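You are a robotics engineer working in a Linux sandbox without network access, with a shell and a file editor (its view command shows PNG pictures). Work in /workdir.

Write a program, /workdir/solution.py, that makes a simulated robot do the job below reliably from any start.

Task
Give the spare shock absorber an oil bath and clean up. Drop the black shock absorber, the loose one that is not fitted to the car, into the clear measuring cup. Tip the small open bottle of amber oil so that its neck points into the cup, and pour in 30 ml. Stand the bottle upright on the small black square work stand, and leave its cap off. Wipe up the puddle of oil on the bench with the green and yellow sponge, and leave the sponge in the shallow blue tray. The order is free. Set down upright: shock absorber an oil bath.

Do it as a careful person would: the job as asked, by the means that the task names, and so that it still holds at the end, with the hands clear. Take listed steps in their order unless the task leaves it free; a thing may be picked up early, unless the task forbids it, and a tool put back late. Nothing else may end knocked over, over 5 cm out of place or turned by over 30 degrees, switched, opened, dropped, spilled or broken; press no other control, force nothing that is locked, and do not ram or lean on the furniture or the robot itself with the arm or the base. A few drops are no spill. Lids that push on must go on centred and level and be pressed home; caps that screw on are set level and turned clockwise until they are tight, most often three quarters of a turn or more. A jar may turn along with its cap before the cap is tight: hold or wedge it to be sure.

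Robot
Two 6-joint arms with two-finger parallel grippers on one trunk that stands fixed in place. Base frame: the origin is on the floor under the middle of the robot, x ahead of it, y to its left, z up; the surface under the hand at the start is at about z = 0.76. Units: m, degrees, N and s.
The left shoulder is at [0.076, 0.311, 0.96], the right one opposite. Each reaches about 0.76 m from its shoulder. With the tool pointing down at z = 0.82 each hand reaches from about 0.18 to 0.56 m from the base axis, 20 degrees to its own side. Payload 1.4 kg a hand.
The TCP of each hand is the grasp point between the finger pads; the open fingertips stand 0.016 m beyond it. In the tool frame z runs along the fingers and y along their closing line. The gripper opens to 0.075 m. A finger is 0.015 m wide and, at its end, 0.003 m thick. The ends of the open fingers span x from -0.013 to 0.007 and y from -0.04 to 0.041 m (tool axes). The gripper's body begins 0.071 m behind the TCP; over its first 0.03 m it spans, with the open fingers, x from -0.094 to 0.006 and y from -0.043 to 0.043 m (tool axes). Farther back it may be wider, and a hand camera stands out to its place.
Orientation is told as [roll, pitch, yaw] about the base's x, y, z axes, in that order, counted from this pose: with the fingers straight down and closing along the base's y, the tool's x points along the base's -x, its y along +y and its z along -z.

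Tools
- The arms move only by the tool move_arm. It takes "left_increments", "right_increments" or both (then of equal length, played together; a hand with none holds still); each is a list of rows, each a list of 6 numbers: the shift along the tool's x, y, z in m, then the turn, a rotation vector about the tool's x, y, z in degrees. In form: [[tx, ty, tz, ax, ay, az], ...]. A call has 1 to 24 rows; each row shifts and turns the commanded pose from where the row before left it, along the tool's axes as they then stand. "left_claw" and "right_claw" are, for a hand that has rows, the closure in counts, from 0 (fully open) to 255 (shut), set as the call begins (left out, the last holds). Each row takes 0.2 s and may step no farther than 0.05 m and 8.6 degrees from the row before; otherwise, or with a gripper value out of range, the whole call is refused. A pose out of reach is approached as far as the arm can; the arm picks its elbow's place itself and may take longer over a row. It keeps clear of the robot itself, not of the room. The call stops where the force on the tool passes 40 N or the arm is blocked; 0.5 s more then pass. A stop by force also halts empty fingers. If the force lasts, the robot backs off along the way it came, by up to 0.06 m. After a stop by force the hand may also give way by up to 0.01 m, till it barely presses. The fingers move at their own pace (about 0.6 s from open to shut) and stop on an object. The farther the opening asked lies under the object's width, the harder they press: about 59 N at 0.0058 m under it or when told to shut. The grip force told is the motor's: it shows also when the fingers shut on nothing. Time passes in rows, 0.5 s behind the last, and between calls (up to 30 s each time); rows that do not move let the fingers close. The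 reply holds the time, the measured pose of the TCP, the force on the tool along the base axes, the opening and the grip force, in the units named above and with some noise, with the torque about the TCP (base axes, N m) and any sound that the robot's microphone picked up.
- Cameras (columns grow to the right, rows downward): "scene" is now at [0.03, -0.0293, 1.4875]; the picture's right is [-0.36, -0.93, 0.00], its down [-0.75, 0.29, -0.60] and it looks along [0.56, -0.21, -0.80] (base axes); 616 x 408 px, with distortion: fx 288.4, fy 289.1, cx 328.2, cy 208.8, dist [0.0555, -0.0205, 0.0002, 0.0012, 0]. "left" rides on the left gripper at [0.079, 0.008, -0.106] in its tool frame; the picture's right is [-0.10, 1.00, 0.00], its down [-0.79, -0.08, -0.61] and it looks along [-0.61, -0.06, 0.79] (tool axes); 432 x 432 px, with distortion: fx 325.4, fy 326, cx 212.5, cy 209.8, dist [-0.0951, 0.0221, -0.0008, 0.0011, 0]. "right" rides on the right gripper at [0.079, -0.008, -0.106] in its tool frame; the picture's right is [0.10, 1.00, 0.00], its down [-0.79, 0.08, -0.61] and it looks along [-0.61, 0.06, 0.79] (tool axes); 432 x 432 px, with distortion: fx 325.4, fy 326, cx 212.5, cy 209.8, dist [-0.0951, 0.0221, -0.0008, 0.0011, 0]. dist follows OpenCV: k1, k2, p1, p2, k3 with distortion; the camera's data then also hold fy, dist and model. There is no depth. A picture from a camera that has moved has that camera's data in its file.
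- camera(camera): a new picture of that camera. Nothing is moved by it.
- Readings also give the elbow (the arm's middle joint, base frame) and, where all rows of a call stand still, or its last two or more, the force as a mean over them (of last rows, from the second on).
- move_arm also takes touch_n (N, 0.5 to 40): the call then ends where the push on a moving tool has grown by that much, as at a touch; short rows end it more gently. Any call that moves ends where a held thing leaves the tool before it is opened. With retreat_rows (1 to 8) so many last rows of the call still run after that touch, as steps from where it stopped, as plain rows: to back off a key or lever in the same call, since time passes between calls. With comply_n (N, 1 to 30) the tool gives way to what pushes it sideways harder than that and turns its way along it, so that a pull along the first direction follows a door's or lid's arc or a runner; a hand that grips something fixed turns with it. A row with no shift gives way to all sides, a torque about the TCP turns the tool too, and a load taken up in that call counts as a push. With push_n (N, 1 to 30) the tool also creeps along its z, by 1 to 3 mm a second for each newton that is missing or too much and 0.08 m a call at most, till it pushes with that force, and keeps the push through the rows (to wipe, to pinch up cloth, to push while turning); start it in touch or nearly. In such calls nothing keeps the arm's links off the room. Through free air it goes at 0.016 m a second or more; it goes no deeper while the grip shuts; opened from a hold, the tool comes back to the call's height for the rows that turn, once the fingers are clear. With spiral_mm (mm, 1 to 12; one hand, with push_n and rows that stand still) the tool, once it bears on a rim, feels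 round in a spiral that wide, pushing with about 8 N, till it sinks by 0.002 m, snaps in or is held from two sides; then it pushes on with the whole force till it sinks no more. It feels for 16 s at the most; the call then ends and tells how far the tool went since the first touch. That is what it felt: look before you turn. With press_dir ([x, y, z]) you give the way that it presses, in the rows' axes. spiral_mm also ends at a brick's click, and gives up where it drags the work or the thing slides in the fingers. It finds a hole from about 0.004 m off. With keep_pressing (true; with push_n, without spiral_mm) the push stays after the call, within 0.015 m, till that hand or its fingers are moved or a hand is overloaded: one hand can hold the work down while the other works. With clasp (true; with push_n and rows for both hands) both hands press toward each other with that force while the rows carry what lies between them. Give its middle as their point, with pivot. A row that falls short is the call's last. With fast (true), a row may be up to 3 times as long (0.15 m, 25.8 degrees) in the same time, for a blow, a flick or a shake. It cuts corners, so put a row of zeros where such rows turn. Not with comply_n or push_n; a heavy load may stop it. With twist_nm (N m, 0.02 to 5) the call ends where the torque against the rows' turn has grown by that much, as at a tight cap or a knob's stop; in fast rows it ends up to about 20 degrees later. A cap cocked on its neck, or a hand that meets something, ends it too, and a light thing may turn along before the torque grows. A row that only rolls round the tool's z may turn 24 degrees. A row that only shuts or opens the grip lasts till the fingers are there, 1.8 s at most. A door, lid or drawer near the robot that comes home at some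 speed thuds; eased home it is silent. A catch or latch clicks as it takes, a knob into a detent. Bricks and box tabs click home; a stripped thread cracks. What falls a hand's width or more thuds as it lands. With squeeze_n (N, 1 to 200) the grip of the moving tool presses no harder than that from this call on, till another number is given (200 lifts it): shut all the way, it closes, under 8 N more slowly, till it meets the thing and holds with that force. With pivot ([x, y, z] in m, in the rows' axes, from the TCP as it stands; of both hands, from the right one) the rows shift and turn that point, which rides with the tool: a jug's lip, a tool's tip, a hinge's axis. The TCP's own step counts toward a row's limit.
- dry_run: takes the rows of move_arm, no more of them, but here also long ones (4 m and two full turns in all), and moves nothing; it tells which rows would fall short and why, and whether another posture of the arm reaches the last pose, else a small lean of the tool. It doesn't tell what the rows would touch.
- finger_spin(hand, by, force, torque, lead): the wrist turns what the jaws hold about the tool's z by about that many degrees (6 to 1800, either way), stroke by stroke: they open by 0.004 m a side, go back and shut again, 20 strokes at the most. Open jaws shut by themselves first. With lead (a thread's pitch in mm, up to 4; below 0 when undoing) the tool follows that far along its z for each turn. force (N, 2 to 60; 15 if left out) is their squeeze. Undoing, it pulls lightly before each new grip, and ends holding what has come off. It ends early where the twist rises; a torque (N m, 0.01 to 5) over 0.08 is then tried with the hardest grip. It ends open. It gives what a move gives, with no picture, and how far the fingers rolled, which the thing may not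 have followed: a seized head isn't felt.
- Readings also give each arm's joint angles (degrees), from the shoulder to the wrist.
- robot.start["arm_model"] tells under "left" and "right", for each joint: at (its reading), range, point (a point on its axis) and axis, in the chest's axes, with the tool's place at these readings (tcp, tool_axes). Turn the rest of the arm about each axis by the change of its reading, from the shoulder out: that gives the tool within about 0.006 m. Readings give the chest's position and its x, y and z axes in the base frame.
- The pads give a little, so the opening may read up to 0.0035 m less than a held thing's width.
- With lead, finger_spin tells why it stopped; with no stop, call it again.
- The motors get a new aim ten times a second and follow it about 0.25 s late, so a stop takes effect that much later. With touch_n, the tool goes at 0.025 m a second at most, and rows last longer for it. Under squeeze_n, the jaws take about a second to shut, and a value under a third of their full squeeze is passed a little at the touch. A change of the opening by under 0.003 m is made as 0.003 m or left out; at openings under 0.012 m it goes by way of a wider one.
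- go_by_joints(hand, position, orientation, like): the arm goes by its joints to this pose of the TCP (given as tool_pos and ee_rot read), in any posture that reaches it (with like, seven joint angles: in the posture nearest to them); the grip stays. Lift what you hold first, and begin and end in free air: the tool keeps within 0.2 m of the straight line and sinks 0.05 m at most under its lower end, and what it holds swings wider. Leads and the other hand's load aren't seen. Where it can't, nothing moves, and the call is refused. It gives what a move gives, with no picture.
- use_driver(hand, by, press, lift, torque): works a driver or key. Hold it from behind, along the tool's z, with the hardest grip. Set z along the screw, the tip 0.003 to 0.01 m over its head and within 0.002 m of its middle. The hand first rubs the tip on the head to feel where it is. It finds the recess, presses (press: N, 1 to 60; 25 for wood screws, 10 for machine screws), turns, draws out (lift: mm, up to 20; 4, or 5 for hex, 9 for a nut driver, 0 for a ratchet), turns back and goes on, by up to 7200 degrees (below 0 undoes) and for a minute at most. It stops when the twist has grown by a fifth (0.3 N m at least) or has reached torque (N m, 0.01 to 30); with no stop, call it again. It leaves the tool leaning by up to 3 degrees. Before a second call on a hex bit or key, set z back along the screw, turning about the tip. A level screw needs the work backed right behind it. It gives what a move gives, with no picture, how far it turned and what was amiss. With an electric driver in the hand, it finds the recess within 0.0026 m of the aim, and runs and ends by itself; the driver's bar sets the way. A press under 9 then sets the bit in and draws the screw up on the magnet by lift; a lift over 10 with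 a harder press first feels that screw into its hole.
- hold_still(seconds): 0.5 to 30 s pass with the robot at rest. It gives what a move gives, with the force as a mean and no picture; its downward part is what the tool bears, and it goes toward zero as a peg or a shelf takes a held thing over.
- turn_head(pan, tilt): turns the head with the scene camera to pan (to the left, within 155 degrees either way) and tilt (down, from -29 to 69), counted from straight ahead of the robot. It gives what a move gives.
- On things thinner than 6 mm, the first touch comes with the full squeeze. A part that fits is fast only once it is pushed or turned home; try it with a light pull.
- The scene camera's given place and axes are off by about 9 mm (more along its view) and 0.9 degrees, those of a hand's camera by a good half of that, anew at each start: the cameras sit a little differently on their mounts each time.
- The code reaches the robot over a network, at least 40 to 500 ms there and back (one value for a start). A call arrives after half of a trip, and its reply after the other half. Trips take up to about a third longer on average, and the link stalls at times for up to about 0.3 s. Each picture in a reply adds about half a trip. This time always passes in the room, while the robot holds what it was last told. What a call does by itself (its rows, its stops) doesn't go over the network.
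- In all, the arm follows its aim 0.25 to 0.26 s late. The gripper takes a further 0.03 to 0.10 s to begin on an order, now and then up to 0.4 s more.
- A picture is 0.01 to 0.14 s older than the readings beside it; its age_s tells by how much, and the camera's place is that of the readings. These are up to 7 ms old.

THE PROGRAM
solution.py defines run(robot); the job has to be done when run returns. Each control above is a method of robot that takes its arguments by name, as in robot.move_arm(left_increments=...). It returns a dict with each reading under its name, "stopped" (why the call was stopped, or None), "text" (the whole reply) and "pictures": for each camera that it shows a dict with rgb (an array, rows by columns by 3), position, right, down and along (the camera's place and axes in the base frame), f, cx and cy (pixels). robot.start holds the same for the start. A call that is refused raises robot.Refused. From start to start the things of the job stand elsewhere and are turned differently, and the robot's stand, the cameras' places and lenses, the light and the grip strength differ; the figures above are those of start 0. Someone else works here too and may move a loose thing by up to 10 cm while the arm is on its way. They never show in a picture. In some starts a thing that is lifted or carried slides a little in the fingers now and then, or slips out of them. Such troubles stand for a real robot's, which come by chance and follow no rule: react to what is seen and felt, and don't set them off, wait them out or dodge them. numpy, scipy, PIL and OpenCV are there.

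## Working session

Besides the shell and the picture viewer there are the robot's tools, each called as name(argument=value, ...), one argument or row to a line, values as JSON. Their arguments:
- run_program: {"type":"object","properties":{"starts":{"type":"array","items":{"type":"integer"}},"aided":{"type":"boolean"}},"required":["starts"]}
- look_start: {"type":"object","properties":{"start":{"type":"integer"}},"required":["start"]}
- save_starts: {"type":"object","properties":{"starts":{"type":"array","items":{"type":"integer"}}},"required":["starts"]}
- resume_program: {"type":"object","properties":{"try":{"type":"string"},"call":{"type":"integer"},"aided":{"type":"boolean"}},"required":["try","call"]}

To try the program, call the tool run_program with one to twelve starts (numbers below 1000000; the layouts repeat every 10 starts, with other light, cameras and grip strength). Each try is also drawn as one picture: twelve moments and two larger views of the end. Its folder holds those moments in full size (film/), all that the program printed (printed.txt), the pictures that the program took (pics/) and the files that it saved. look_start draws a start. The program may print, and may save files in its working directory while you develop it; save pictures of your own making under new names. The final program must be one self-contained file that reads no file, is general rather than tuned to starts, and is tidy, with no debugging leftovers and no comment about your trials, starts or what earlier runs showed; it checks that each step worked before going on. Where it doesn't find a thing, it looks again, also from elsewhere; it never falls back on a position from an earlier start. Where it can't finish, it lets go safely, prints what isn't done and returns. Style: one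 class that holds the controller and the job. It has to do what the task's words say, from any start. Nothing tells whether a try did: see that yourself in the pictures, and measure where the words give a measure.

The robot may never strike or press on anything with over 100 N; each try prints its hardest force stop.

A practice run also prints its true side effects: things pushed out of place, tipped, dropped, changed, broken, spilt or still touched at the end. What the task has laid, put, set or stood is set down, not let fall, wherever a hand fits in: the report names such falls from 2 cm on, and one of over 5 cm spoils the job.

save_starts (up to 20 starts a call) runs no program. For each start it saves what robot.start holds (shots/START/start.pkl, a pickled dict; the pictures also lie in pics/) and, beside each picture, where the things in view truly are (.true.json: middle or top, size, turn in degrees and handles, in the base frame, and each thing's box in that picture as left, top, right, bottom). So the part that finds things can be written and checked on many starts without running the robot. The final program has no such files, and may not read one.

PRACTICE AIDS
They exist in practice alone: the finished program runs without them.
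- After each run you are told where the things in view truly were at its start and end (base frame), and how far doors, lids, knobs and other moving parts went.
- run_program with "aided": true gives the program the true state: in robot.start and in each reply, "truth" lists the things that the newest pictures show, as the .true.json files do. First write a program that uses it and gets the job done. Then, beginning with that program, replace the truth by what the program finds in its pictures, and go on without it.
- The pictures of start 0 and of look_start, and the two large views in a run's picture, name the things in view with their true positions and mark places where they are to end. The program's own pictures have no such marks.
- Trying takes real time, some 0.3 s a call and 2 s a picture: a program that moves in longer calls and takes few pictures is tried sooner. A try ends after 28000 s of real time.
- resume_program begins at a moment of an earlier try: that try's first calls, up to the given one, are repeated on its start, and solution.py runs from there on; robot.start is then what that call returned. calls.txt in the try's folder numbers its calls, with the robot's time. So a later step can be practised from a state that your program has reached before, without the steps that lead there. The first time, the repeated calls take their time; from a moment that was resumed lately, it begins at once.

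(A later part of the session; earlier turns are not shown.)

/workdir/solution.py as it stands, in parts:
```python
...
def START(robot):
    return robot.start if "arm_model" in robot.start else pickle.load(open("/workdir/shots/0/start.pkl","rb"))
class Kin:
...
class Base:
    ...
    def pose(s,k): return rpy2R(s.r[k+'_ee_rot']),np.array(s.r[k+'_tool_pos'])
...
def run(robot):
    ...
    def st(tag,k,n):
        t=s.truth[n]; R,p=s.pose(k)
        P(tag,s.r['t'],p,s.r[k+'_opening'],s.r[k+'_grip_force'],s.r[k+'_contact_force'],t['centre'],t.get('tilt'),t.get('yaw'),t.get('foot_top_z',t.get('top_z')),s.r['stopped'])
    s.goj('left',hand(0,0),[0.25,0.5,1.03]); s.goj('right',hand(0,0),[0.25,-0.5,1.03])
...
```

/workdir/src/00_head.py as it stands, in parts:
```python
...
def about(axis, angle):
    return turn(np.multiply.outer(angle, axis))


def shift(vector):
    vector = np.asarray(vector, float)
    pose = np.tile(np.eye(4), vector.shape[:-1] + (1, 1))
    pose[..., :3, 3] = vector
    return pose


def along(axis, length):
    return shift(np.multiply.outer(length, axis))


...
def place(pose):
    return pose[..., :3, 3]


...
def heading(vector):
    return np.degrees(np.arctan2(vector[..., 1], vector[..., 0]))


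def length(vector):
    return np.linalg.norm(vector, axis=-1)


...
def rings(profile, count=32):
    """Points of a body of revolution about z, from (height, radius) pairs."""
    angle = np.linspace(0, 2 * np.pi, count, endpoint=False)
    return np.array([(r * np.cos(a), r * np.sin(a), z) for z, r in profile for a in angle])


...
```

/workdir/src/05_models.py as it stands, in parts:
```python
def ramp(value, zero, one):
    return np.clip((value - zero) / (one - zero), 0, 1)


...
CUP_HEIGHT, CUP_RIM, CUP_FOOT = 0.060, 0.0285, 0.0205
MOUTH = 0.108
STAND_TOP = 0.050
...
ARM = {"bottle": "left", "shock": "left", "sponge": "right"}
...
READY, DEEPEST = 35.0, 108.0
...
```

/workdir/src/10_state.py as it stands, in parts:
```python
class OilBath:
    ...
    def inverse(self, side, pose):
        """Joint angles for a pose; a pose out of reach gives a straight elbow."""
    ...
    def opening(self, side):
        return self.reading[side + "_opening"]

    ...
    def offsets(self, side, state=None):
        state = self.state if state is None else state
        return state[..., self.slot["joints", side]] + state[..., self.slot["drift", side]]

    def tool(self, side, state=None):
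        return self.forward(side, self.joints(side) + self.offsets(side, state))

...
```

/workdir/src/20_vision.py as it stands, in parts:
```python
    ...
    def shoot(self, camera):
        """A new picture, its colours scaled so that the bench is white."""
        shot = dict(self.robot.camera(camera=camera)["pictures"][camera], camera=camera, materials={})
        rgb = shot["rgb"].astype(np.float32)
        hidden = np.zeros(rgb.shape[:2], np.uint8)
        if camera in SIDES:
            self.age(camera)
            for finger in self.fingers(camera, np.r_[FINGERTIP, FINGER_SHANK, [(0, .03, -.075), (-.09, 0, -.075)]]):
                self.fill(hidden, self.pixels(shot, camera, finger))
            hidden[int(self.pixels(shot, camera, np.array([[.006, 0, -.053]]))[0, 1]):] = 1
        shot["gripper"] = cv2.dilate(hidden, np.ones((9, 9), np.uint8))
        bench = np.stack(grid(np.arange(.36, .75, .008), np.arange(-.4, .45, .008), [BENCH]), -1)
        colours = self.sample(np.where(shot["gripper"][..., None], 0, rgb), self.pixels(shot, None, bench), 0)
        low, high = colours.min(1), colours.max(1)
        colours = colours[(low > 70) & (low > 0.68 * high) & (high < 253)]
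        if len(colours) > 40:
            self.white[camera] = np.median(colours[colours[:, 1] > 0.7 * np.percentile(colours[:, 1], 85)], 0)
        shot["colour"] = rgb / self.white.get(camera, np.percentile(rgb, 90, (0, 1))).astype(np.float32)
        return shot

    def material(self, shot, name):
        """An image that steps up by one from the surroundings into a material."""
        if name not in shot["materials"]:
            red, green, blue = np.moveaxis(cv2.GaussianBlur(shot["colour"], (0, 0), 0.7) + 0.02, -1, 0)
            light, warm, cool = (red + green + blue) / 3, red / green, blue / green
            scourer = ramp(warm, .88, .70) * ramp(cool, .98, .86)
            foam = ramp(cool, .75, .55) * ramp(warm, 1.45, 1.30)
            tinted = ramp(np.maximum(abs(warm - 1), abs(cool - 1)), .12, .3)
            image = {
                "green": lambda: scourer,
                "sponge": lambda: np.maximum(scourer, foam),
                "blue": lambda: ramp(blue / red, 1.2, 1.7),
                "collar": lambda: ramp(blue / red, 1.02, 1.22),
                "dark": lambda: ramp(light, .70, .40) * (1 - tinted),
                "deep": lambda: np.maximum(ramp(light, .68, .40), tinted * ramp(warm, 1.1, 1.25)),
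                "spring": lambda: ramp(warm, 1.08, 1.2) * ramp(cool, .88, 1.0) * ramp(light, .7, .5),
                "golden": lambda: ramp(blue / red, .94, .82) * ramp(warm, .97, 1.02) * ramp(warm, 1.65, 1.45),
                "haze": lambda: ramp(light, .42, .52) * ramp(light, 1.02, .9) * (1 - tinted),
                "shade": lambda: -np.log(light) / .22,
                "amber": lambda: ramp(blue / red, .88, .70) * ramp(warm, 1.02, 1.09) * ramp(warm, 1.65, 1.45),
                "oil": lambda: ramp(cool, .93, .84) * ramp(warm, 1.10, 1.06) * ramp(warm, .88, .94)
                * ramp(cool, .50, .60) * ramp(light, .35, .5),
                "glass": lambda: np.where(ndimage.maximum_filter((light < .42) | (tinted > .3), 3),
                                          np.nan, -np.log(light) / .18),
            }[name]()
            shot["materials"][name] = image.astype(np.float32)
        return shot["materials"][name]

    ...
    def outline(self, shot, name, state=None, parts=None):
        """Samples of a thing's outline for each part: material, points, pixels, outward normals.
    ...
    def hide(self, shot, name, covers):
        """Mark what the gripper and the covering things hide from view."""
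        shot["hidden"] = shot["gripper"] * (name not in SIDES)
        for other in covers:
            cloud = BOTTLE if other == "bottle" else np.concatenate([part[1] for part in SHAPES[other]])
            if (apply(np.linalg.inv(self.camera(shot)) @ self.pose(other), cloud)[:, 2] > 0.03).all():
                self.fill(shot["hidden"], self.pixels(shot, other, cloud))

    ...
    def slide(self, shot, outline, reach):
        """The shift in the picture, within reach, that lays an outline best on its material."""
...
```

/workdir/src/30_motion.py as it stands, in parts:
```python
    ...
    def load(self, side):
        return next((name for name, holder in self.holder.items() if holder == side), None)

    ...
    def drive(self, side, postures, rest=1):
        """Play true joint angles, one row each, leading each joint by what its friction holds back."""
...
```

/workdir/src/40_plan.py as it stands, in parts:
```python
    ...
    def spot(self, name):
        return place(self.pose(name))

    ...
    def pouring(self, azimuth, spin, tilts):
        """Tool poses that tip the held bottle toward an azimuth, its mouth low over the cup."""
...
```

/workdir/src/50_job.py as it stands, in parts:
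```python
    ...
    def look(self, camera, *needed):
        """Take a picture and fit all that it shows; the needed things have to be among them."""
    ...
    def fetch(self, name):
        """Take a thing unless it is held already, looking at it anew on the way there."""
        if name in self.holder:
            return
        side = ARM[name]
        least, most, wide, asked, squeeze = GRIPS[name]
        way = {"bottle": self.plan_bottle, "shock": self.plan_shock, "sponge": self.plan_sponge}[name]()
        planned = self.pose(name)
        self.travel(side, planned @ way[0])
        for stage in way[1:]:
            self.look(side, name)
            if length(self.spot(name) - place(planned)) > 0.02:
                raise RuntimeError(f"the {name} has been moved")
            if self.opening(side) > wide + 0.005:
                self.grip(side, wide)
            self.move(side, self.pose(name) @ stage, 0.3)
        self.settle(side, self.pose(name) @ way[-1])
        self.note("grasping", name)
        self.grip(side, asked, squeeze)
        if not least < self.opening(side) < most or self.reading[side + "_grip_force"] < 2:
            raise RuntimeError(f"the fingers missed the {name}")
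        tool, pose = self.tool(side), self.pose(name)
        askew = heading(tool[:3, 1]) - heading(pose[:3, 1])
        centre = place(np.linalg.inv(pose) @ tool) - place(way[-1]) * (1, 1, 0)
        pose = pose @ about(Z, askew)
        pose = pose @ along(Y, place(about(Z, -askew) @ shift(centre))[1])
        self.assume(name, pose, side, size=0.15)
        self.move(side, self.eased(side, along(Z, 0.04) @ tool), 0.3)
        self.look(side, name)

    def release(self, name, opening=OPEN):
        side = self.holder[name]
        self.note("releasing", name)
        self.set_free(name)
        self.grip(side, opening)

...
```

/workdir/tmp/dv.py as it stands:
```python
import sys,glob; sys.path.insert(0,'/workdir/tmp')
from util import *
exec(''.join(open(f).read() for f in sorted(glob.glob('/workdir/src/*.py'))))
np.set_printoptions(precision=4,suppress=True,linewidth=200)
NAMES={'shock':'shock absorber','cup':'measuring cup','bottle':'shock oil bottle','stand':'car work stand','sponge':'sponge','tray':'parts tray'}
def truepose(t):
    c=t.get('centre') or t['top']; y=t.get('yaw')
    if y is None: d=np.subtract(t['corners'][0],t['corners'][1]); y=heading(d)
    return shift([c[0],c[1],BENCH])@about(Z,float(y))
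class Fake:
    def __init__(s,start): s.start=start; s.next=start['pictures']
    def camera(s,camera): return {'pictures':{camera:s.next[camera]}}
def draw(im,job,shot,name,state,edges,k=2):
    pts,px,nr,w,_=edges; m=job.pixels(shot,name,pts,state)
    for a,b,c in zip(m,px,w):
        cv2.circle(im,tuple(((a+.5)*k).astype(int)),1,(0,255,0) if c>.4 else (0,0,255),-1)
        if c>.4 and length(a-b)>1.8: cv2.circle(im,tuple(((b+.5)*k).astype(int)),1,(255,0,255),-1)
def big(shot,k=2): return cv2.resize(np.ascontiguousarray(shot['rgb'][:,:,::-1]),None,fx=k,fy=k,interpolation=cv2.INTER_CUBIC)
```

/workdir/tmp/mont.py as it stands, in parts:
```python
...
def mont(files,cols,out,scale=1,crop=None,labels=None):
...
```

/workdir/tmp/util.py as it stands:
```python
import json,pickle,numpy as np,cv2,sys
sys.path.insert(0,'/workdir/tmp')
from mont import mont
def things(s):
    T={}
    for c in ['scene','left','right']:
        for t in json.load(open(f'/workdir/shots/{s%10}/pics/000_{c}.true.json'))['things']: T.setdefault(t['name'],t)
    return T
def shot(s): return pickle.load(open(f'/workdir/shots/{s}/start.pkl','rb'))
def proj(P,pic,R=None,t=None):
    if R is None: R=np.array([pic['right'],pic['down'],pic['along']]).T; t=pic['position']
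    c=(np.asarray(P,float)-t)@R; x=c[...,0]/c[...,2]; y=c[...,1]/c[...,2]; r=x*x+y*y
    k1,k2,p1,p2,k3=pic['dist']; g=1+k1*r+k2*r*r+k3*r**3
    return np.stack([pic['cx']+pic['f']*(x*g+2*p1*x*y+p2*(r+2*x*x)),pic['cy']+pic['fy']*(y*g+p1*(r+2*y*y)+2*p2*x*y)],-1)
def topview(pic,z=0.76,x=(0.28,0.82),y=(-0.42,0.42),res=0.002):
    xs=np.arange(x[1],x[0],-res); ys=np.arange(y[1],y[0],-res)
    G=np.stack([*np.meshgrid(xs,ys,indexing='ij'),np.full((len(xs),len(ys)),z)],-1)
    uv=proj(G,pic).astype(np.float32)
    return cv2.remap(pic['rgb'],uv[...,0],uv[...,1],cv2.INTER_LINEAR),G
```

View /workdir/tmp/a.png

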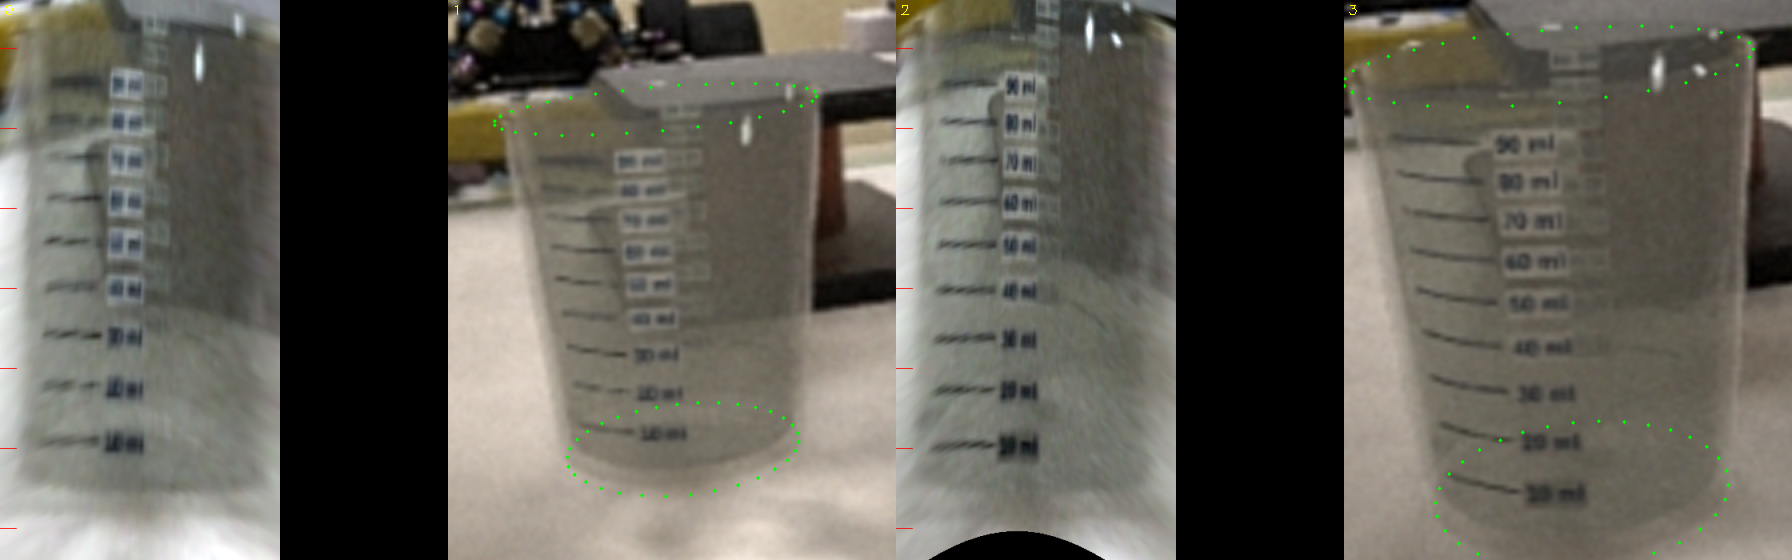

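```bash
cd /workdir; cat > tmp/t6.py <<'E'
exec(open('tmp/dv.py').read())
D=pickle.load(open(f'runs/011_start0/log.pkl','rb')); ims=[];i2=[]
for i in (1,3,4,5,6,7,8,9):
    im=D['log'][i]['pic']['rgb'][::-1,::-1][275:345,190:262].astype(np.float32); ims.append(np.ascontiguousarray(im[:,:,::-1].astype(np.uint8)))
    if i==1: ref=im
    c=im/ref; y=1-c[...,2]/c[...,0]; i2.append(cv2.cvtColor((np.clip(y*2+.1,0,1)*255).astype(np.uint8),cv2.COLOR_GRAY2BGR))
mont(ims[:4]+i2[:4]+ims[4:]+i2[4:],4,'tmp/a.png',4)
E
python tmp/t6.py
```

```text
(no output)
```

View /workdir/tmp/a.png

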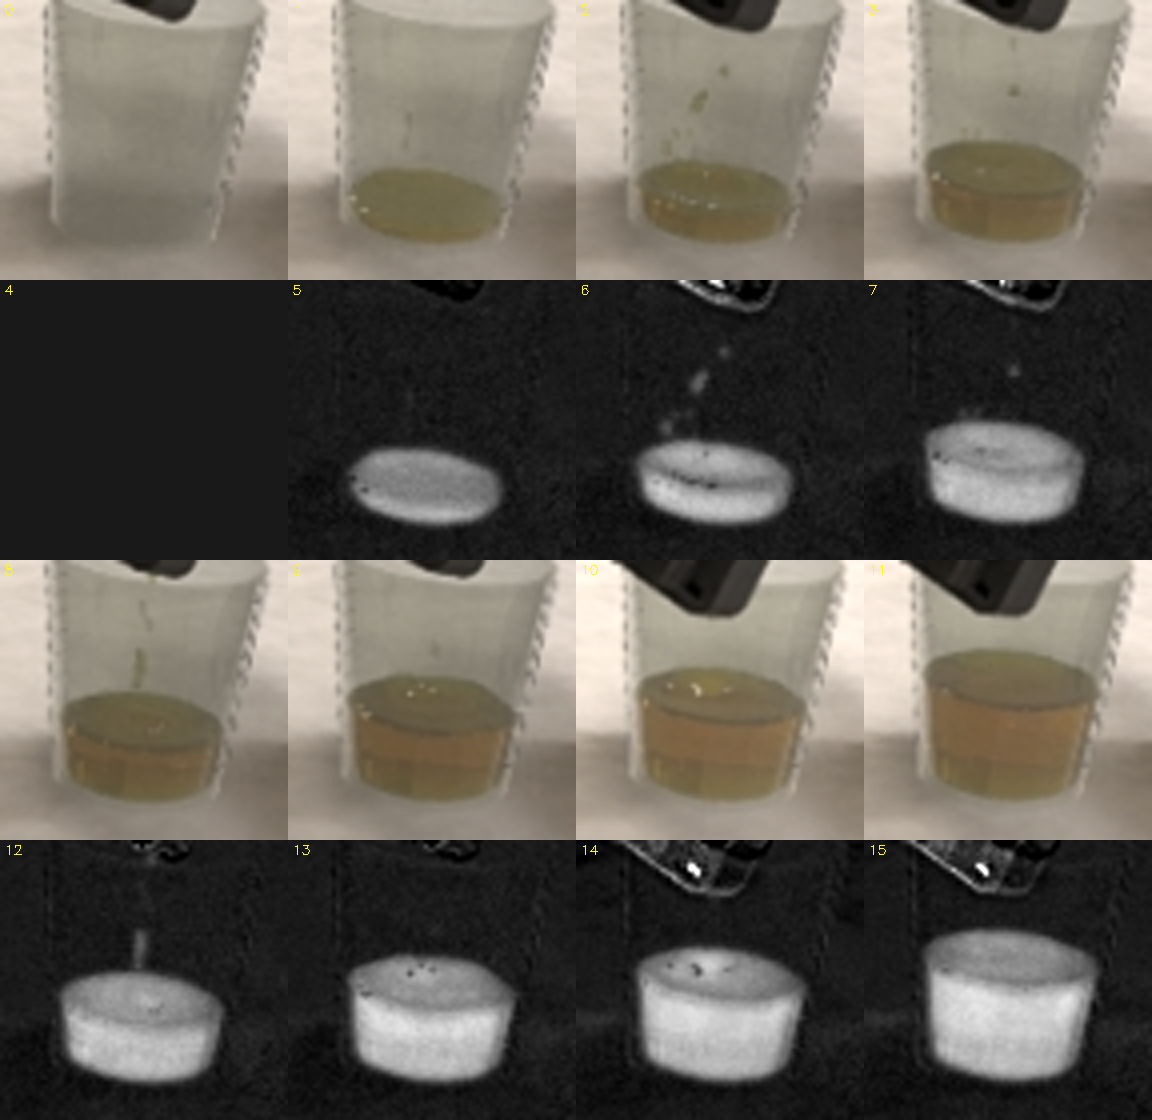

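```bash
cd /workdir; df -h . | tail -1; python - <<'E'
s=open('src/05_models.py').read()
s=s.replace("MOUTH = 0.108","CUP_FLOOR, CUP_BORE, CUP_FLARE = 0.003, 0.0203, 0.114\nMOUTH = 0.108")
open('src/05_models.py','w').write(s)
s=open('src/20_vision.py').read()
s=s.replace('''                "shade": lambda: -np.log(light) / .22,
''','''                "shade": lambda: np.where(ndimage.maximum_filter((light < .28) | (blue < .42 * red), 3),
                                          np.nan, -np.log(light) / .22),
                "bath": lambda: ramp(blue / red, .92, .80) * ramp(light, .2, .3),
''')
open('src/20_vision.py','w').write(s)
E
cat > src/45_dose.py <<'E'
    # ---------------------------------------------------------------- dosing

    def oil_in_cup(self, shot):
        """Millilitres in the cup, from the height of the amber column."""
        def column(depth):
            profile = [(CUP_FLOOR, CUP_BORE), (CUP_FLOOR + depth, CUP_BORE + CUP_FLARE * depth)]
            return self.outline(shot, "cup", parts=[("bath", rings(profile), (-1, 1))])[0]

        self.hide(shot, "cup", [])
        depths = np.arange(0.0005, 0.045, 0.002)
        fits = [self.slide(shot, column(depth), 5) for depth in depths]
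        best = int(np.argmax([score for _, score in fits]))
        if fits[best][1] < 0.35:
            return 0.0
        offset, depth = fits[best][0], depths[best]
        for reach in (3, 2, 2):
            _, points, pixels, normals = column(depth)[0]
            _, edges, _, weights, _ = self.edges(shot, [("bath", points, pixels + offset, normals)], reach)
            raised = points + 0.001 * Z * (points[:, 2:] - CUP_FLOOR) / depth
            slope = np.c_[normals, ((self.pixels(shot, "cup", raised) - pixels) * normals).sum(1)]
            misses = ((edges - pixels - offset) * normals).sum(1)
            trust = np.sqrt(weights / (1 + (2 * misses / reach) ** 2))
            change = np.linalg.lstsq(slope * trust[:, None], misses * trust, rcond=1e-3)[0]
            offset, depth = offset + change[:2], max(depth + 0.001 * change[2], 0.0002)
        self.note("level", depth, offset, fits[best][1], np.average(misses, weights=trust + 1e-9))
        top = CUP_BORE + CUP_FLARE * depth
        return 1e6 * np.pi * depth * (CUP_BORE ** 2 + CUP_BORE * top + top ** 2) / 3

    def tilt(self):
        return np.degrees(np.arccos(self.pose("bottle")[2, 2]))

    def tip(self, aim, tilts, rest=0):
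        """Take the bottle through these tilts, one row each."""
        self.drive("left", self.inverse("left", self.pouring(*aim, np.array(tilts, float))[0]), rest)

    def dose(self, azimuth, spin, shot):
        pass

E
cat > dev/hooks.py <<'E'


import pickle, time, traceback
np.set_printoptions(precision=4,suppress=True,linewidth=200)
NAMES={'shock':'shock absorber','cup':'measuring cup','bottle':'shock oil bottle','stand':'car work stand','sponge':'sponge','tray':'parts tray'}
def P(*a):
    with open('out.txt','a') as f: print(*a,file=f)
class Spy:
    def __init__(s,robot): s.r=robot; s.start=robot.start; s.Refused=robot.Refused; s.truth={}; s.take(robot.start); s.pics=[]
    def take(s,r):
        for t in r.get('truth',[]) or []: s.truth[t['name']]=dict(t,t=r.get('t'))
        return r
    def camera(s,camera):
        r=s.take(s.r.camera(camera=camera)); s.pics.append(dict(r['pictures'][camera],camera=camera)); return r
    def __getattr__(s,n): return lambda **k: s.take(getattr(s.r,n)(**k))
class Dev(OilBath):
    def __init__(s,robot):
        s.log=[]; s.info={}; super().__init__(Spy(robot))
    def slim(s): return {a:b for a,b in s.reading.items() if a not in('pictures','text','arm_model','truth')}
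    def snap(s): return pickle.loads(pickle.dumps(dict(state=s.state,cov=s.cov.astype(np.float64),anchor=s.anchor,holder=s.holder,reading=s.slim(),posture=s.posture,white=s.white,truth=s.robot.truth,done=s.done)))
    def err(s,name):
        t=s.robot.truth.get(NAMES.get(name))
        if not t or name not in s.anchor: return ''
        c={'shock':.008,'cup':.03,'bottle':.054,'stand':.05,'sponge':.016,'tray':.01}[name]; T=s.pose(name)
        e=(place(T@along(Z,c))-(t.get('centre') or t['top']))*1000; o='e(%.0f %.0f %.0f)'%tuple(e)
        if name in('tray','shock') and name not in s.holder: o+=' y%.0f'%((heading(T[:3,0])-t['yaw']+90)%180-90)
        if name=='bottle' and name in s.holder: o+=' t%.0f/%s'%(s.tilt(),t.get('tilt'))
        return o
    def shoot(s,camera):
        sn=s.snap(); sh=super().shoot(camera); sh['i']=len(s.robot.pics)-1; s.log.append(('shoot',sh['i'],sn)); P(f"#{sh['i']} {camera} t={s.reading['t']}"); return sh
    def see(s,shot,name,stray=0.025,least=0.4):
        s.info={}; ok=super().see(shot,name,stray,least); s.log.append(('see',shot['i'],name,stray,least,ok))
        if s.info or least<.5: P('    ',name,'ok' if ok else 'NO',' '.join(f'{k}{v:.2f}' for k,v in s.info.items()),s.err(name))
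        return ok
    def assume(s,name,pose,holder=None,size=1.0):
        if size!=1.0: s.log.append(('assume',name,pose,holder,size,s.slim()))
        super().assume(name,pose,holder,size)
    def search(s,shot,name):
        keep=dict(s.anchor),s.state.copy(),s.cov.copy(); ok=super().search(shot,name); t=s.robot.truth.get(NAMES[name])
        if AID and t:
            c=t.get('centre') or t['top']
            if not ok or length(s.spot(name)[:2]-c[:2])>.04:
                P('  SEARCH WRONG',name); s.anchor,s.state,s.cov=keep; s.assume(name,shift([c[0],c[1],BENCH])@about(Z,float(t.get('yaw') or 0)),size=.3); ok=True
        return ok
    def note(s,k,*a):
        if k=='see': s.info.update(q=a[4],s=a[5])
        elif k=='unmoved': s.info['u']=a[0]
        elif k=='search': P('  search',a[0],a[1][0],next((g for g in a[1] if length(g[1]-a[1][0][1])>.03),None))
        elif k=='sent':
            s.log.append(('sent',a[0],a[1],s.slim(),s.load(a[0]),dict(s.robot.truth)))
            if s.reading['stopped']: P('  STOPPED',s.reading['stopped'])
        elif k in('grasping','releasing'):
            t=s.robot.truth.get(NAMES[a[0]],{}); side=ARM[a[0]]; P(' ',k,a[0],s.err(a[0]),t.get('centre'),t.get('tilt'),'tool',place(s.tool(side)),'open',s.opening(side),s.reading[side+'_contact_force'])
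        else: P(' ',k,*[np.round(x,4) if not isinstance(x,str) else x for x in a])
    def attempt(s,step):
        def wrapped():
            P('==',step.__name__,s.reading['t'])
            try: step()
            except Exception as e: P('  TROUBLE',repr(e)); raise
        wrapped.__name__=step.__name__
        return super().attempt(wrapped)
def run(robot):
    job=JOB(robot)
    try: job.run()
    except Exception: P(traceback.format_exc()); print(traceback.format_exc()[-600:])
    P('end',job.reading['t'],job.offsets('left'),job.offsets('right'))
    pickle.dump(dict(start=robot.start,log=job.log,pics=job.robot.pics),open('log.pkl','wb'))
AID=True
JOB=Dev
E
cat > dev/e1.py <<'E'
class Flow(Dev):
    def dose(s,az,spin,shot):
        aim=az,spin; s.tip(aim,[40,45,50],1); s.look('right')
        def m(tag):
            v=s.oil_in_cup(s.shoot('right')); P('  FLOW',tag,s.reading['t'],round(s.tilt(),1),round(v,1),s.err('bottle')); return v
        if int(s.spot('stand')[1]*20+.5)%2:
            for i in range(2):
                s.tip(aim,[58,66,74,82,90,98,104,104,98,90,82,74,66,58,50],1); m('pulse')
        else:
            t=50; v=0
            while v<28 and t<105: t+=3; s.tip(aim,[t]); v=m('step')
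            s.tip(aim,np.linspace(t,105,int((105-t)/8)+2)[1:])
            for i in range(4):
                if m('deep')>50: break
                s.tip(aim,[105])
            s.tip(aim,[98,90,82,74,66,58,50]); m('back')
        s.tip(aim,[45,40,READY])
JOB=Flow
E
cat > build.sh <<'E'
#!/bin/bash
cd /workdir; cat src/*.py dev/hooks.py "$@" > solution.py; python -c "import ast;ast.parse(open('solution.py').read())"; wc -l solution.py
E
chmod +x build.sh; ./build.sh dev/e1.py
cat > tmp/t7.py <<'E'
exec(open('tmp/dv.py').read())
import time
D=pickle.load(open(f'runs/011_start0/log.pkl','rb')); job=OilBath(Fake(shot(0))); T=things(0)
for k,v in NAMES.items():
    if k!='bottle': job.assume(k,truepose(T[v]),size=.03)
for i in range(1,10):
    l=D['log'][i]; job.reading=l['r']; job.robot.next={l['cam']:l['pic']}; job.note=lambda k,*a: print(*a,end=' ') if k=='level' else 0
    sh=job.look('right') if i==1 else job.shoot('right'); t=time.time(); print(round(job.oil_in_cup(sh),1),round(time.time()-t,2))
E
python tmp/t7.py
```

```text
/dev/vda        252G  1.7G   80G   3% /
1169 solution.py
0.0 0.03
0.0 0.04
0.002399986623927863 [ 0.6134 -0.1262] 0.8321119462158438 -0.08911027854618567 3.1 0.04
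0.004419603925513322 [0.5831 0.1518] 0.9045656255613524 -0.12114075090555705 5.9 0.04
0.009781809273168948 [0.2757 0.2203] 0.8834170017931495 -0.13421137430644314 13.4 0.04
0.012104091171768567 [0.0211 0.1749] 0.9010417355744177 -0.1757637842069217 16.8 0.04
0.016580949525069232 [-0.0888 -0.149 ] 0.9294582257652912 -0.1765300330848132 23.5 0.05
0.018574556340721766 [-0.0456 -0.1675] 0.9249301471307879 -0.17874923906238047 26.6 0.04
0.023434300113484893 [-0.2385 -0.1538] 0.9084565333922439 -0.2146539853055431 34.5 0.04
```

```bash
cd /workdir && ls && cat build.sh && wc -l src/*.py dev/*.py && cat src/00_head.py src/05_models.py src/10_state.py
```

```text
build.sh
dev
pics
runs
shots
solution.py
src
start0
tmp
#!/bin/bash
cd /workdir; cat src/*.py dev/hooks.py "$@" > solution.py; python -c "import ast;ast.parse(open('solution.py').read())"; wc -l solution.py
   90 src/00_head.py
   74 src/05_models.py
  142 src/10_state.py
  256 src/20_vision.py
  106 src/30_motion.py
  173 src/40_plan.py
   38 src/45_dose.py
  201 src/50_job.py
    2 src/98_note.py
  111 dev/base.py
   18 dev/e1.py
   24 dev/ff.py
   69 dev/hooks.py
   22 dev/x1.py
   25 dev/x2.py
   28 dev/x3.py
   10 dev/x4.py
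    7 dev/x5.py
   34 dev/x6.py
 1430 total
"""Oil bath for a shock absorber: pour the oil, stand the bottle away, put the shock in, wipe up.

Poses are 4x4 matrices in the base frame, lengths are metres and angles degrees. One Kalman filter
holds the errors of the arms and cameras together with the poses of the things; it is fed by
fitting the things' outlines to edges in the pictures.
"""
import cv2
import numpy as np
from scipy import ndimage
from scipy.spatial.transform import Rotation

X, Y, Z = np.eye(3)
BENCH = 0.76
OPEN = 0.075
SIDES = ("left", "right")


def turn(vector):
    """Pose(s) turned by a rotation vector."""
    vector = np.asarray(vector, float)
    pose = np.tile(np.eye(4), vector.shape[:-1] + (1, 1))
    matrices = Rotation.from_rotvec(vector.reshape(-1, 3), degrees=True).as_matrix()
    pose[..., :3, :3] = matrices.reshape(vector.shape + (3,))
    return pose


def about(axis, angle):
    return turn(np.multiply.outer(angle, axis))


def shift(vector):
    vector = np.asarray(vector, float)
    pose = np.tile(np.eye(4), vector.shape[:-1] + (1, 1))
    pose[..., :3, 3] = vector
    return pose


def along(axis, length):
    return shift(np.multiply.outer(length, axis))


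def nudge(six):
    """Pose(s) from a shift and a rotation vector."""
    return shift(six[..., :3]) @ turn(six[..., 3:])


def place(pose):
    return pose[..., :3, 3]


def rotvec(pose):
    return Rotation.from_matrix(pose[..., :3, :3]).as_rotvec(degrees=True)


def heading(vector):
    return np.degrees(np.arctan2(vector[..., 1], vector[..., 0]))


def length(vector):
    return np.linalg.norm(vector, axis=-1)


def apply(pose, points):
    return points @ np.swapaxes(pose[..., :3, :3], -1, -2) + pose[..., None, :3, 3]


def hand(yaw, lean=0.0, side=0.0):
    """Tool attitude: fingers down, tipped forward by lean and sideways by side, facing yaw."""
    return about(Z, yaw) @ about(X, side) @ about(Y, 180.0 - np.asarray(lean))


def grid(*axes):
    """Every combination of the given values, one flat array for each argument."""
    return [a.ravel().astype(float) for a in np.meshgrid(*axes, indexing="ij")]


def rings(profile, count=32):
    """Points of a body of revolution about z, from (height, radius) pairs."""
    angle = np.linspace(0, 2 * np.pi, count, endpoint=False)
    return np.array([(r * np.cos(a), r * np.sin(a), z) for z, r in profile for a in angle])


def slab(long, wide, corner, profile):
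    """Points of a box with rounded corners, from (height, inset) pairs."""
    angle = np.radians(np.linspace(0, 90, 5))
    return np.array([(i * (long / 2 - corner + (corner - inset) * np.cos(a)),
                      j * (wide / 2 - corner + (corner - inset) * np.sin(a)), z)
                     for z, inset in profile for i in (-1, 1) for j in (-1, 1) for a in angle])


def ramp(value, zero, one):
    return np.clip((value - zero) / (one - zero), 0, 1)


# The things, each in a frame that lies in the middle of its foot.
CUP_HEIGHT, CUP_RIM, CUP_FOOT = 0.060, 0.0285, 0.0205
CUP_FLOOR, CUP_BORE, CUP_FLARE = 0.003, 0.0203, 0.114
MOUTH = 0.108
STAND_TOP = 0.050
TRAY_RIM, TRAY_FLOOR = 0.020, 0.004
BOTTLE = rings([(0, .022), (.023, .022), (.046, .022), (.058, .022), (.069, .022), (.077, .0175),
                (.085, .013), (.092, .0115), (.100, .0085), (MOUTH, .0085)], 10)
SHOCK_AXIS = along(Z, 0.008) @ about(Y, 90.0)

# Outlines: convex parts as (material, points, the span of heights whose outline can be trusted).
SHAPES = {
    "tray": [("blue", slab(.100, .075, .010, [(0, .002), (.003, 0), (.019, 0), (.020, .001)]), (-1, 1))],
    "sponge": [("green", slab(.090, .060, .008, [(.025, 0), (.030, 0), (.032, .002)]), (-1, 1)),
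               ("sponge", slab(.090, .060, .008, [(0, .002), (.002, 0), (.030, 0)]), (-1, .022))],
    "stand": [("dark", slab(.100, .080, .008, [(.043, 0), (.048, 0), (.050, .002)]), (-1, 1)),
              ("dark", slab(.100, .080, .008, [(0, 0), (.006, 0)]), (-1, 1))],
    "shock": [("deep", apply(SHOCK_AXIS, rings([(-.021, .0078), (.021, .0078)], 16)), (-1, 1)),
              ("deep", apply(SHOCK_AXIS, rings([(-.0305, .001), (-.028, .003), (.028, .003),
                                                (.0305, .001)], 12)), (-1, 1))],
    "bottle": [("amber", rings([(.002, .021), (.030, .021)]), (-1, .018)),
               ("collar", rings([(.091, .0115), (.093, .0115)]), (-1, 1))],
    "cup": [("glass", rings([(0, CUP_FOOT), (CUP_HEIGHT, CUP_RIM)]), (-1, 1))],
}
FROM_ABOVE = {"bottle": [("shade", rings([(0, .021), (.002, .022), (.069, .022), (.092, .0115)]), (-1, .085))],
              "stand": [("dark", slab(.100, .080, .008, [(0, 0), (.048, 0), (.050, .002)]), (-1, 1))]}
# What tells a thing from others of its outline: a material, and the points where it shows.
SIGNS = {"tray": ("blue", rings([(.004, .025)], 12)), "sponge": ("green", rings([(.032, .02)], 12)),
         "stand": ("dark", rings([(.050, .03)], 12)), "cup": ("haze", rings([(.045, .015)], 12)),
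         "shock": ("spring", np.outer(np.linspace(-.012, .012, 8), X) + .010 * Z),
         "bottle": ("golden", rings([(.004, .012), (.004, .017)], 12))}
# Room taken on the bench: half length, half width, rounding around these, height.
FOOTPRINTS = {"tray": (.045, .033, .005, TRAY_RIM), "sponge": (.040, .025, .005, .032),
              "stand": (.045, .035, .005, STAND_TOP), "shock": (.023, 0, .008, .016),
              "bottle": (0, 0, .022, MOUTH), "cup": (0, 0, CUP_RIM, CUP_HEIGHT)}
ROUND = ("bottle", "cup")
ARM = {"bottle": "left", "shock": "left", "sponge": "right"}
# Least and greatest opening of a good hold, opening on the way there, opening asked, squeeze in N.
GRIPS = {"bottle": (.034, .048, OPEN, 0, 25), "shock": (.006, .021, .040, 0, 20),
         "sponge": (.020, .050, OPEN, .040, 200)}

DOSE = 30.0
READY, DEEPEST = 35.0, 108.0
NEVER = 1000.0

# The gripper in the tool frame; a finger's y counts outward from its pad.
FINGERTIP = np.array([(.005, 0, .016), (.005, .002, .016), (-.005, 0, .016), (.006, 0, 0), (.006, .0055, 0),
                      (-.020, 0, 0)])
FINGER_SHANK = np.array([(.006, .005, 0), (.006, .022, -.050), (.006, 0, -.050), (-.020, 0, 0),
                         (-.050, 0, -.035), (.006, 0, 0)])
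FINGER_BALLS = np.array([(.004, .0015, .014, .002), (-.004, .0015, .014, .002), (.002, .004, -.005, .004),
                         (-.020, .004, -.005, .004), (0, .007, -.025, .007), (-.020, .007, -.025, .007),
                         (-.037, .007, -.027, .007), (-.004, .010, -.050, .011), (-.030, .010, -.050, .011),
                         (-.060, .010, -.050, .011), (-.084, .010, -.062, .011)])
BODY_BALLS = np.array([(x, y, -.086, .017) for x in (-.079, -.044, -.009) for y in (-.028, 0, .028)]
                      + [(-.044, 0, -.125, .035), (-.044, 0, -.166, .040), (.079, 0, -.113, .024),
                         (.040, 0, -.113, .008)])

# Joints: azimuth, shoulder, elbow, wrist pitch, wrist yaw, roll.
UPPER_ARM, FOREARM, WRIST_LINK, SHOULDER_OFFSET = 0.264, 0.2522, 0.074, 0.020
TRUNK_FRONT, TRUNK_TOP = 0.17, 0.93
WRIST = np.array([-0.044, 0.0, -0.1664])
JOINT_LOW = np.array([-120, -88, 8, -74, -88, -118])
JOINT_HIGH = np.array([120, 118, 161, 101, 88, 118])
FRICTION = np.array([0.2, 0.7, 0.4, 0.25, 0.28, 0.33])
SAG = np.array([0.0, 0.05, -0.25, 0.15, 0.0, 0.0])
BOTTLE_SAG = np.array([0.0, -0.3, -0.2, -0.2, 0.0, 0.0])
DRIFT = np.array([0.15, 0.2, 0.2, 0.3, 0.3, 0.3])


class OilBath:
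    def __init__(self, robot):
        self.robot = robot
        self.reading = start = robot.start
        chest = np.array(start["chest position"])
        self.shoulder, self.mount = {}, {}
        for side in SIDES:
            points = np.array(start["arm_model"][side]["point"]) @ np.array(start["chest axes"]) + chest
            self.shoulder[side] = np.r_[points[0, :2], points[1, 2]]
            self.mount[side] = np.linalg.inv(self.read_pose(side)) @ self.told_pose(start["pictures"][side])
        self.command = {side: self.read_pose(side) for side in SIDES}
        self.posture = {side: self.joints(side) for side in SIDES}

        spreads = {("mount", "scene"): [.005, .005, .008, .6, .6, .6]}
        for side in SIDES:
            spreads["joints", side] = [.5, .6, .6, 2, 2, 2]
            spreads["drift", side] = DRIFT
            spreads["mount", side] = [.003, .003, .005, .4, .4, .4]
        spreads.update({name: np.zeros(6) for name in SHAPES})
        self.slot = {key: slice(6 * i, 6 * i + 6) for i, key in enumerate(spreads)}
        self.cov = np.diag(np.concatenate(list(spreads.values())) ** 2)
        self.state = np.zeros(len(self.cov))
        self.anchor = {}
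        self.holder = {}
        self.white = {}
        self.done = set()
        self.poured = 0.0
        self.puddle = None

    # ---------------------------------------------------------------- kinematics

    def forward(self, side, q):
        azimuth, shoulder, elbow, pitch, yaw, roll = np.moveaxis(q, -1, 0)
        slopes = np.radians(np.stack([shoulder, shoulder + elbow, shoulder + elbow + pitch], -1))
        links = np.array([UPPER_ARM, FOREARM, WRIST_LINK])
        wrist = np.stack([SHOULDER_OFFSET + np.sin(slopes) @ links, 0 * azimuth, np.cos(slopes) @ links], -1)
        return (shift(self.shoulder[side]) @ about(Z, azimuth) @ shift(wrist)
                @ about(Y, shoulder + elbow + pitch) @ about(X, -yaw) @ about(Z, roll) @ shift(-WRIST))

    def inverse(self, side, pose):
        """Joint angles for a pose; a pose out of reach gives a straight elbow."""
        wrist = place(pose @ shift(WRIST)) - self.shoulder[side]
        azimuth = heading(wrist)
        local = about(Z, -azimuth) @ pose
        pitch = np.arctan2(local[..., 0, 2], local[..., 2, 2]) % (2 * np.pi)
        yaw = np.arcsin(np.clip(local[..., 1, 2], -1, 1))
        roll = heading((about(X, np.degrees(yaw)) @ about(Y, -np.degrees(pitch)) @ local)[..., :3, 0])
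        out = length(wrist[..., :2]) - SHOULDER_OFFSET - WRIST_LINK * np.sin(pitch)
        up = wrist[..., 2] - WRIST_LINK * np.cos(pitch)
        elbow = np.arccos(np.clip((out ** 2 + up ** 2 - UPPER_ARM ** 2 - FOREARM ** 2)
                                  / (2 * UPPER_ARM * FOREARM), -1, 1))
        shoulder = np.arctan2(out, up) - np.arctan2(FOREARM * np.sin(elbow), UPPER_ARM + FOREARM * np.cos(elbow))
        return np.stack([azimuth, *np.degrees([shoulder, elbow, pitch - shoulder - elbow, yaw]), roll], -1)

    def slack(self, side, pose):
        """How far the joints stay from their limits at a pose; below zero it is out of reach."""
        q = self.inverse(side, pose)
        return np.minimum(q - JOINT_LOW, JOINT_HIGH - q).min(-1)

    def read_pose(self, side):
        roll, pitch, yaw = self.reading[side + "_ee_rot"]
        return shift(self.reading[side + "_tool_pos"]) @ about(Z, yaw) @ about(Y, pitch) @ hand(0, 0, roll)

    def joints(self, side):
        return self.inverse(side, self.read_pose(side))

    def opening(self, side):
        return self.reading[side + "_opening"]

    # ---------------------------------------------------------------- estimate

    def offsets(self, side, state=None):
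        state = self.state if state is None else state
        return state[..., self.slot["joints", side]] + state[..., self.slot["drift", side]]

    def tool(self, side, state=None):
        return self.forward(side, self.joints(side) + self.offsets(side, state))

    def pose(self, name, state=None):
        """Where a thing is; the name of an arm stands for its tool."""
        if name in SIDES:
            return self.tool(name, state)
        state = self.state if state is None else state
        pose = self.anchor[name] @ nudge(state[..., self.slot[name]])
        return self.tool(self.holder[name], state) @ pose if name in self.holder else pose

    def grasp_of(self, name):
        """The tool's pose in the frame of the thing that it holds."""
        return np.linalg.inv(self.pose(name)) @ self.tool(self.holder[name])

    def loosened(self, name, spread):
        """The covariance with all that was known of one thing replaced by this spread."""
        cov, slot = self.cov.copy(), self.slot[name]
        cov[slot], cov[:, slot] = 0, 0
        cov[slot, slot] = np.diag(np.square(spread))
        return cov

    def spread(self, name, size=1.0):
        """How far a thing may have got from where it is believed to be."""
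        if name not in self.holder:
            return size * np.array([.03, .03, 0, 0, 0, 0 if name in ROUND else 15])
        return size * np.array([.015, .003, .015, 3, 15, 0 if name in ROUND else 5])

    def assume(self, name, pose, holder=None, size=1.0):
        """Start afresh with a thing that lies at this pose, or is held there by an arm."""
        self.holder.pop(name, None)
        if holder:
            self.holder[name] = holder
            pose = np.linalg.inv(self.tool(holder)) @ pose
        self.anchor[name] = pose
        self.state[self.slot[name]] = 0
        self.cov = self.loosened(name, self.spread(name, size))

    def age(self, side):
        """The part of an arm's error that goes with its posture fades as the arm moves on."""
        q, slot = self.joints(side), self.slot["drift", side]
        kept = np.exp(-length(q - self.posture[side]) / 60 - 0.02)
        self.posture[side] = q
        self.state[slot] *= kept
        self.cov[slot] *= kept
        self.cov[:, slot] *= kept
        self.cov[slot, slot] += np.diag((1 - kept ** 2) * DRIFT ** 2)

    def correct(self, shot, name, edges, state, cov):
        """Robust iterated Kalman update by edges: new state, covariance and how surprising it was."""
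        points, pixels, normals, weights, scale = edges
        steps = np.vstack([np.zeros(len(state)), 1e-5 * np.eye(len(state))])
        depth = length(place(self.pose(name, state)) - place(self.camera(shot, state)))
        shared = 0.25 + (0.0004 * shot["f"] / depth) ** 2
        for _ in range(2):
            misses = ((self.pixels(shot, name, points, state + steps) - pixels) * normals).sum(-1)
            slope = (misses[1:] - misses[0]).T / 1e-5
            trust = weights / (1 + (misses[0] / scale) ** 2) + 1e-4
            noise = np.diag(0.5 * max(1, len(points) / 25) / trust) + shared * (1 + normals @ normals.T)
            expected = slope @ cov @ slope.T
            gain = np.linalg.solve(expected + noise, slope @ cov).T
            news = slope @ (state - self.state) - misses[0]
            state = self.state + gain @ news
        pull = np.linalg.solve(expected + noise, news)
        cov = cov - gain @ slope @ cov
        return state, (cov + cov.T) / 2, pull @ expected @ pull
```

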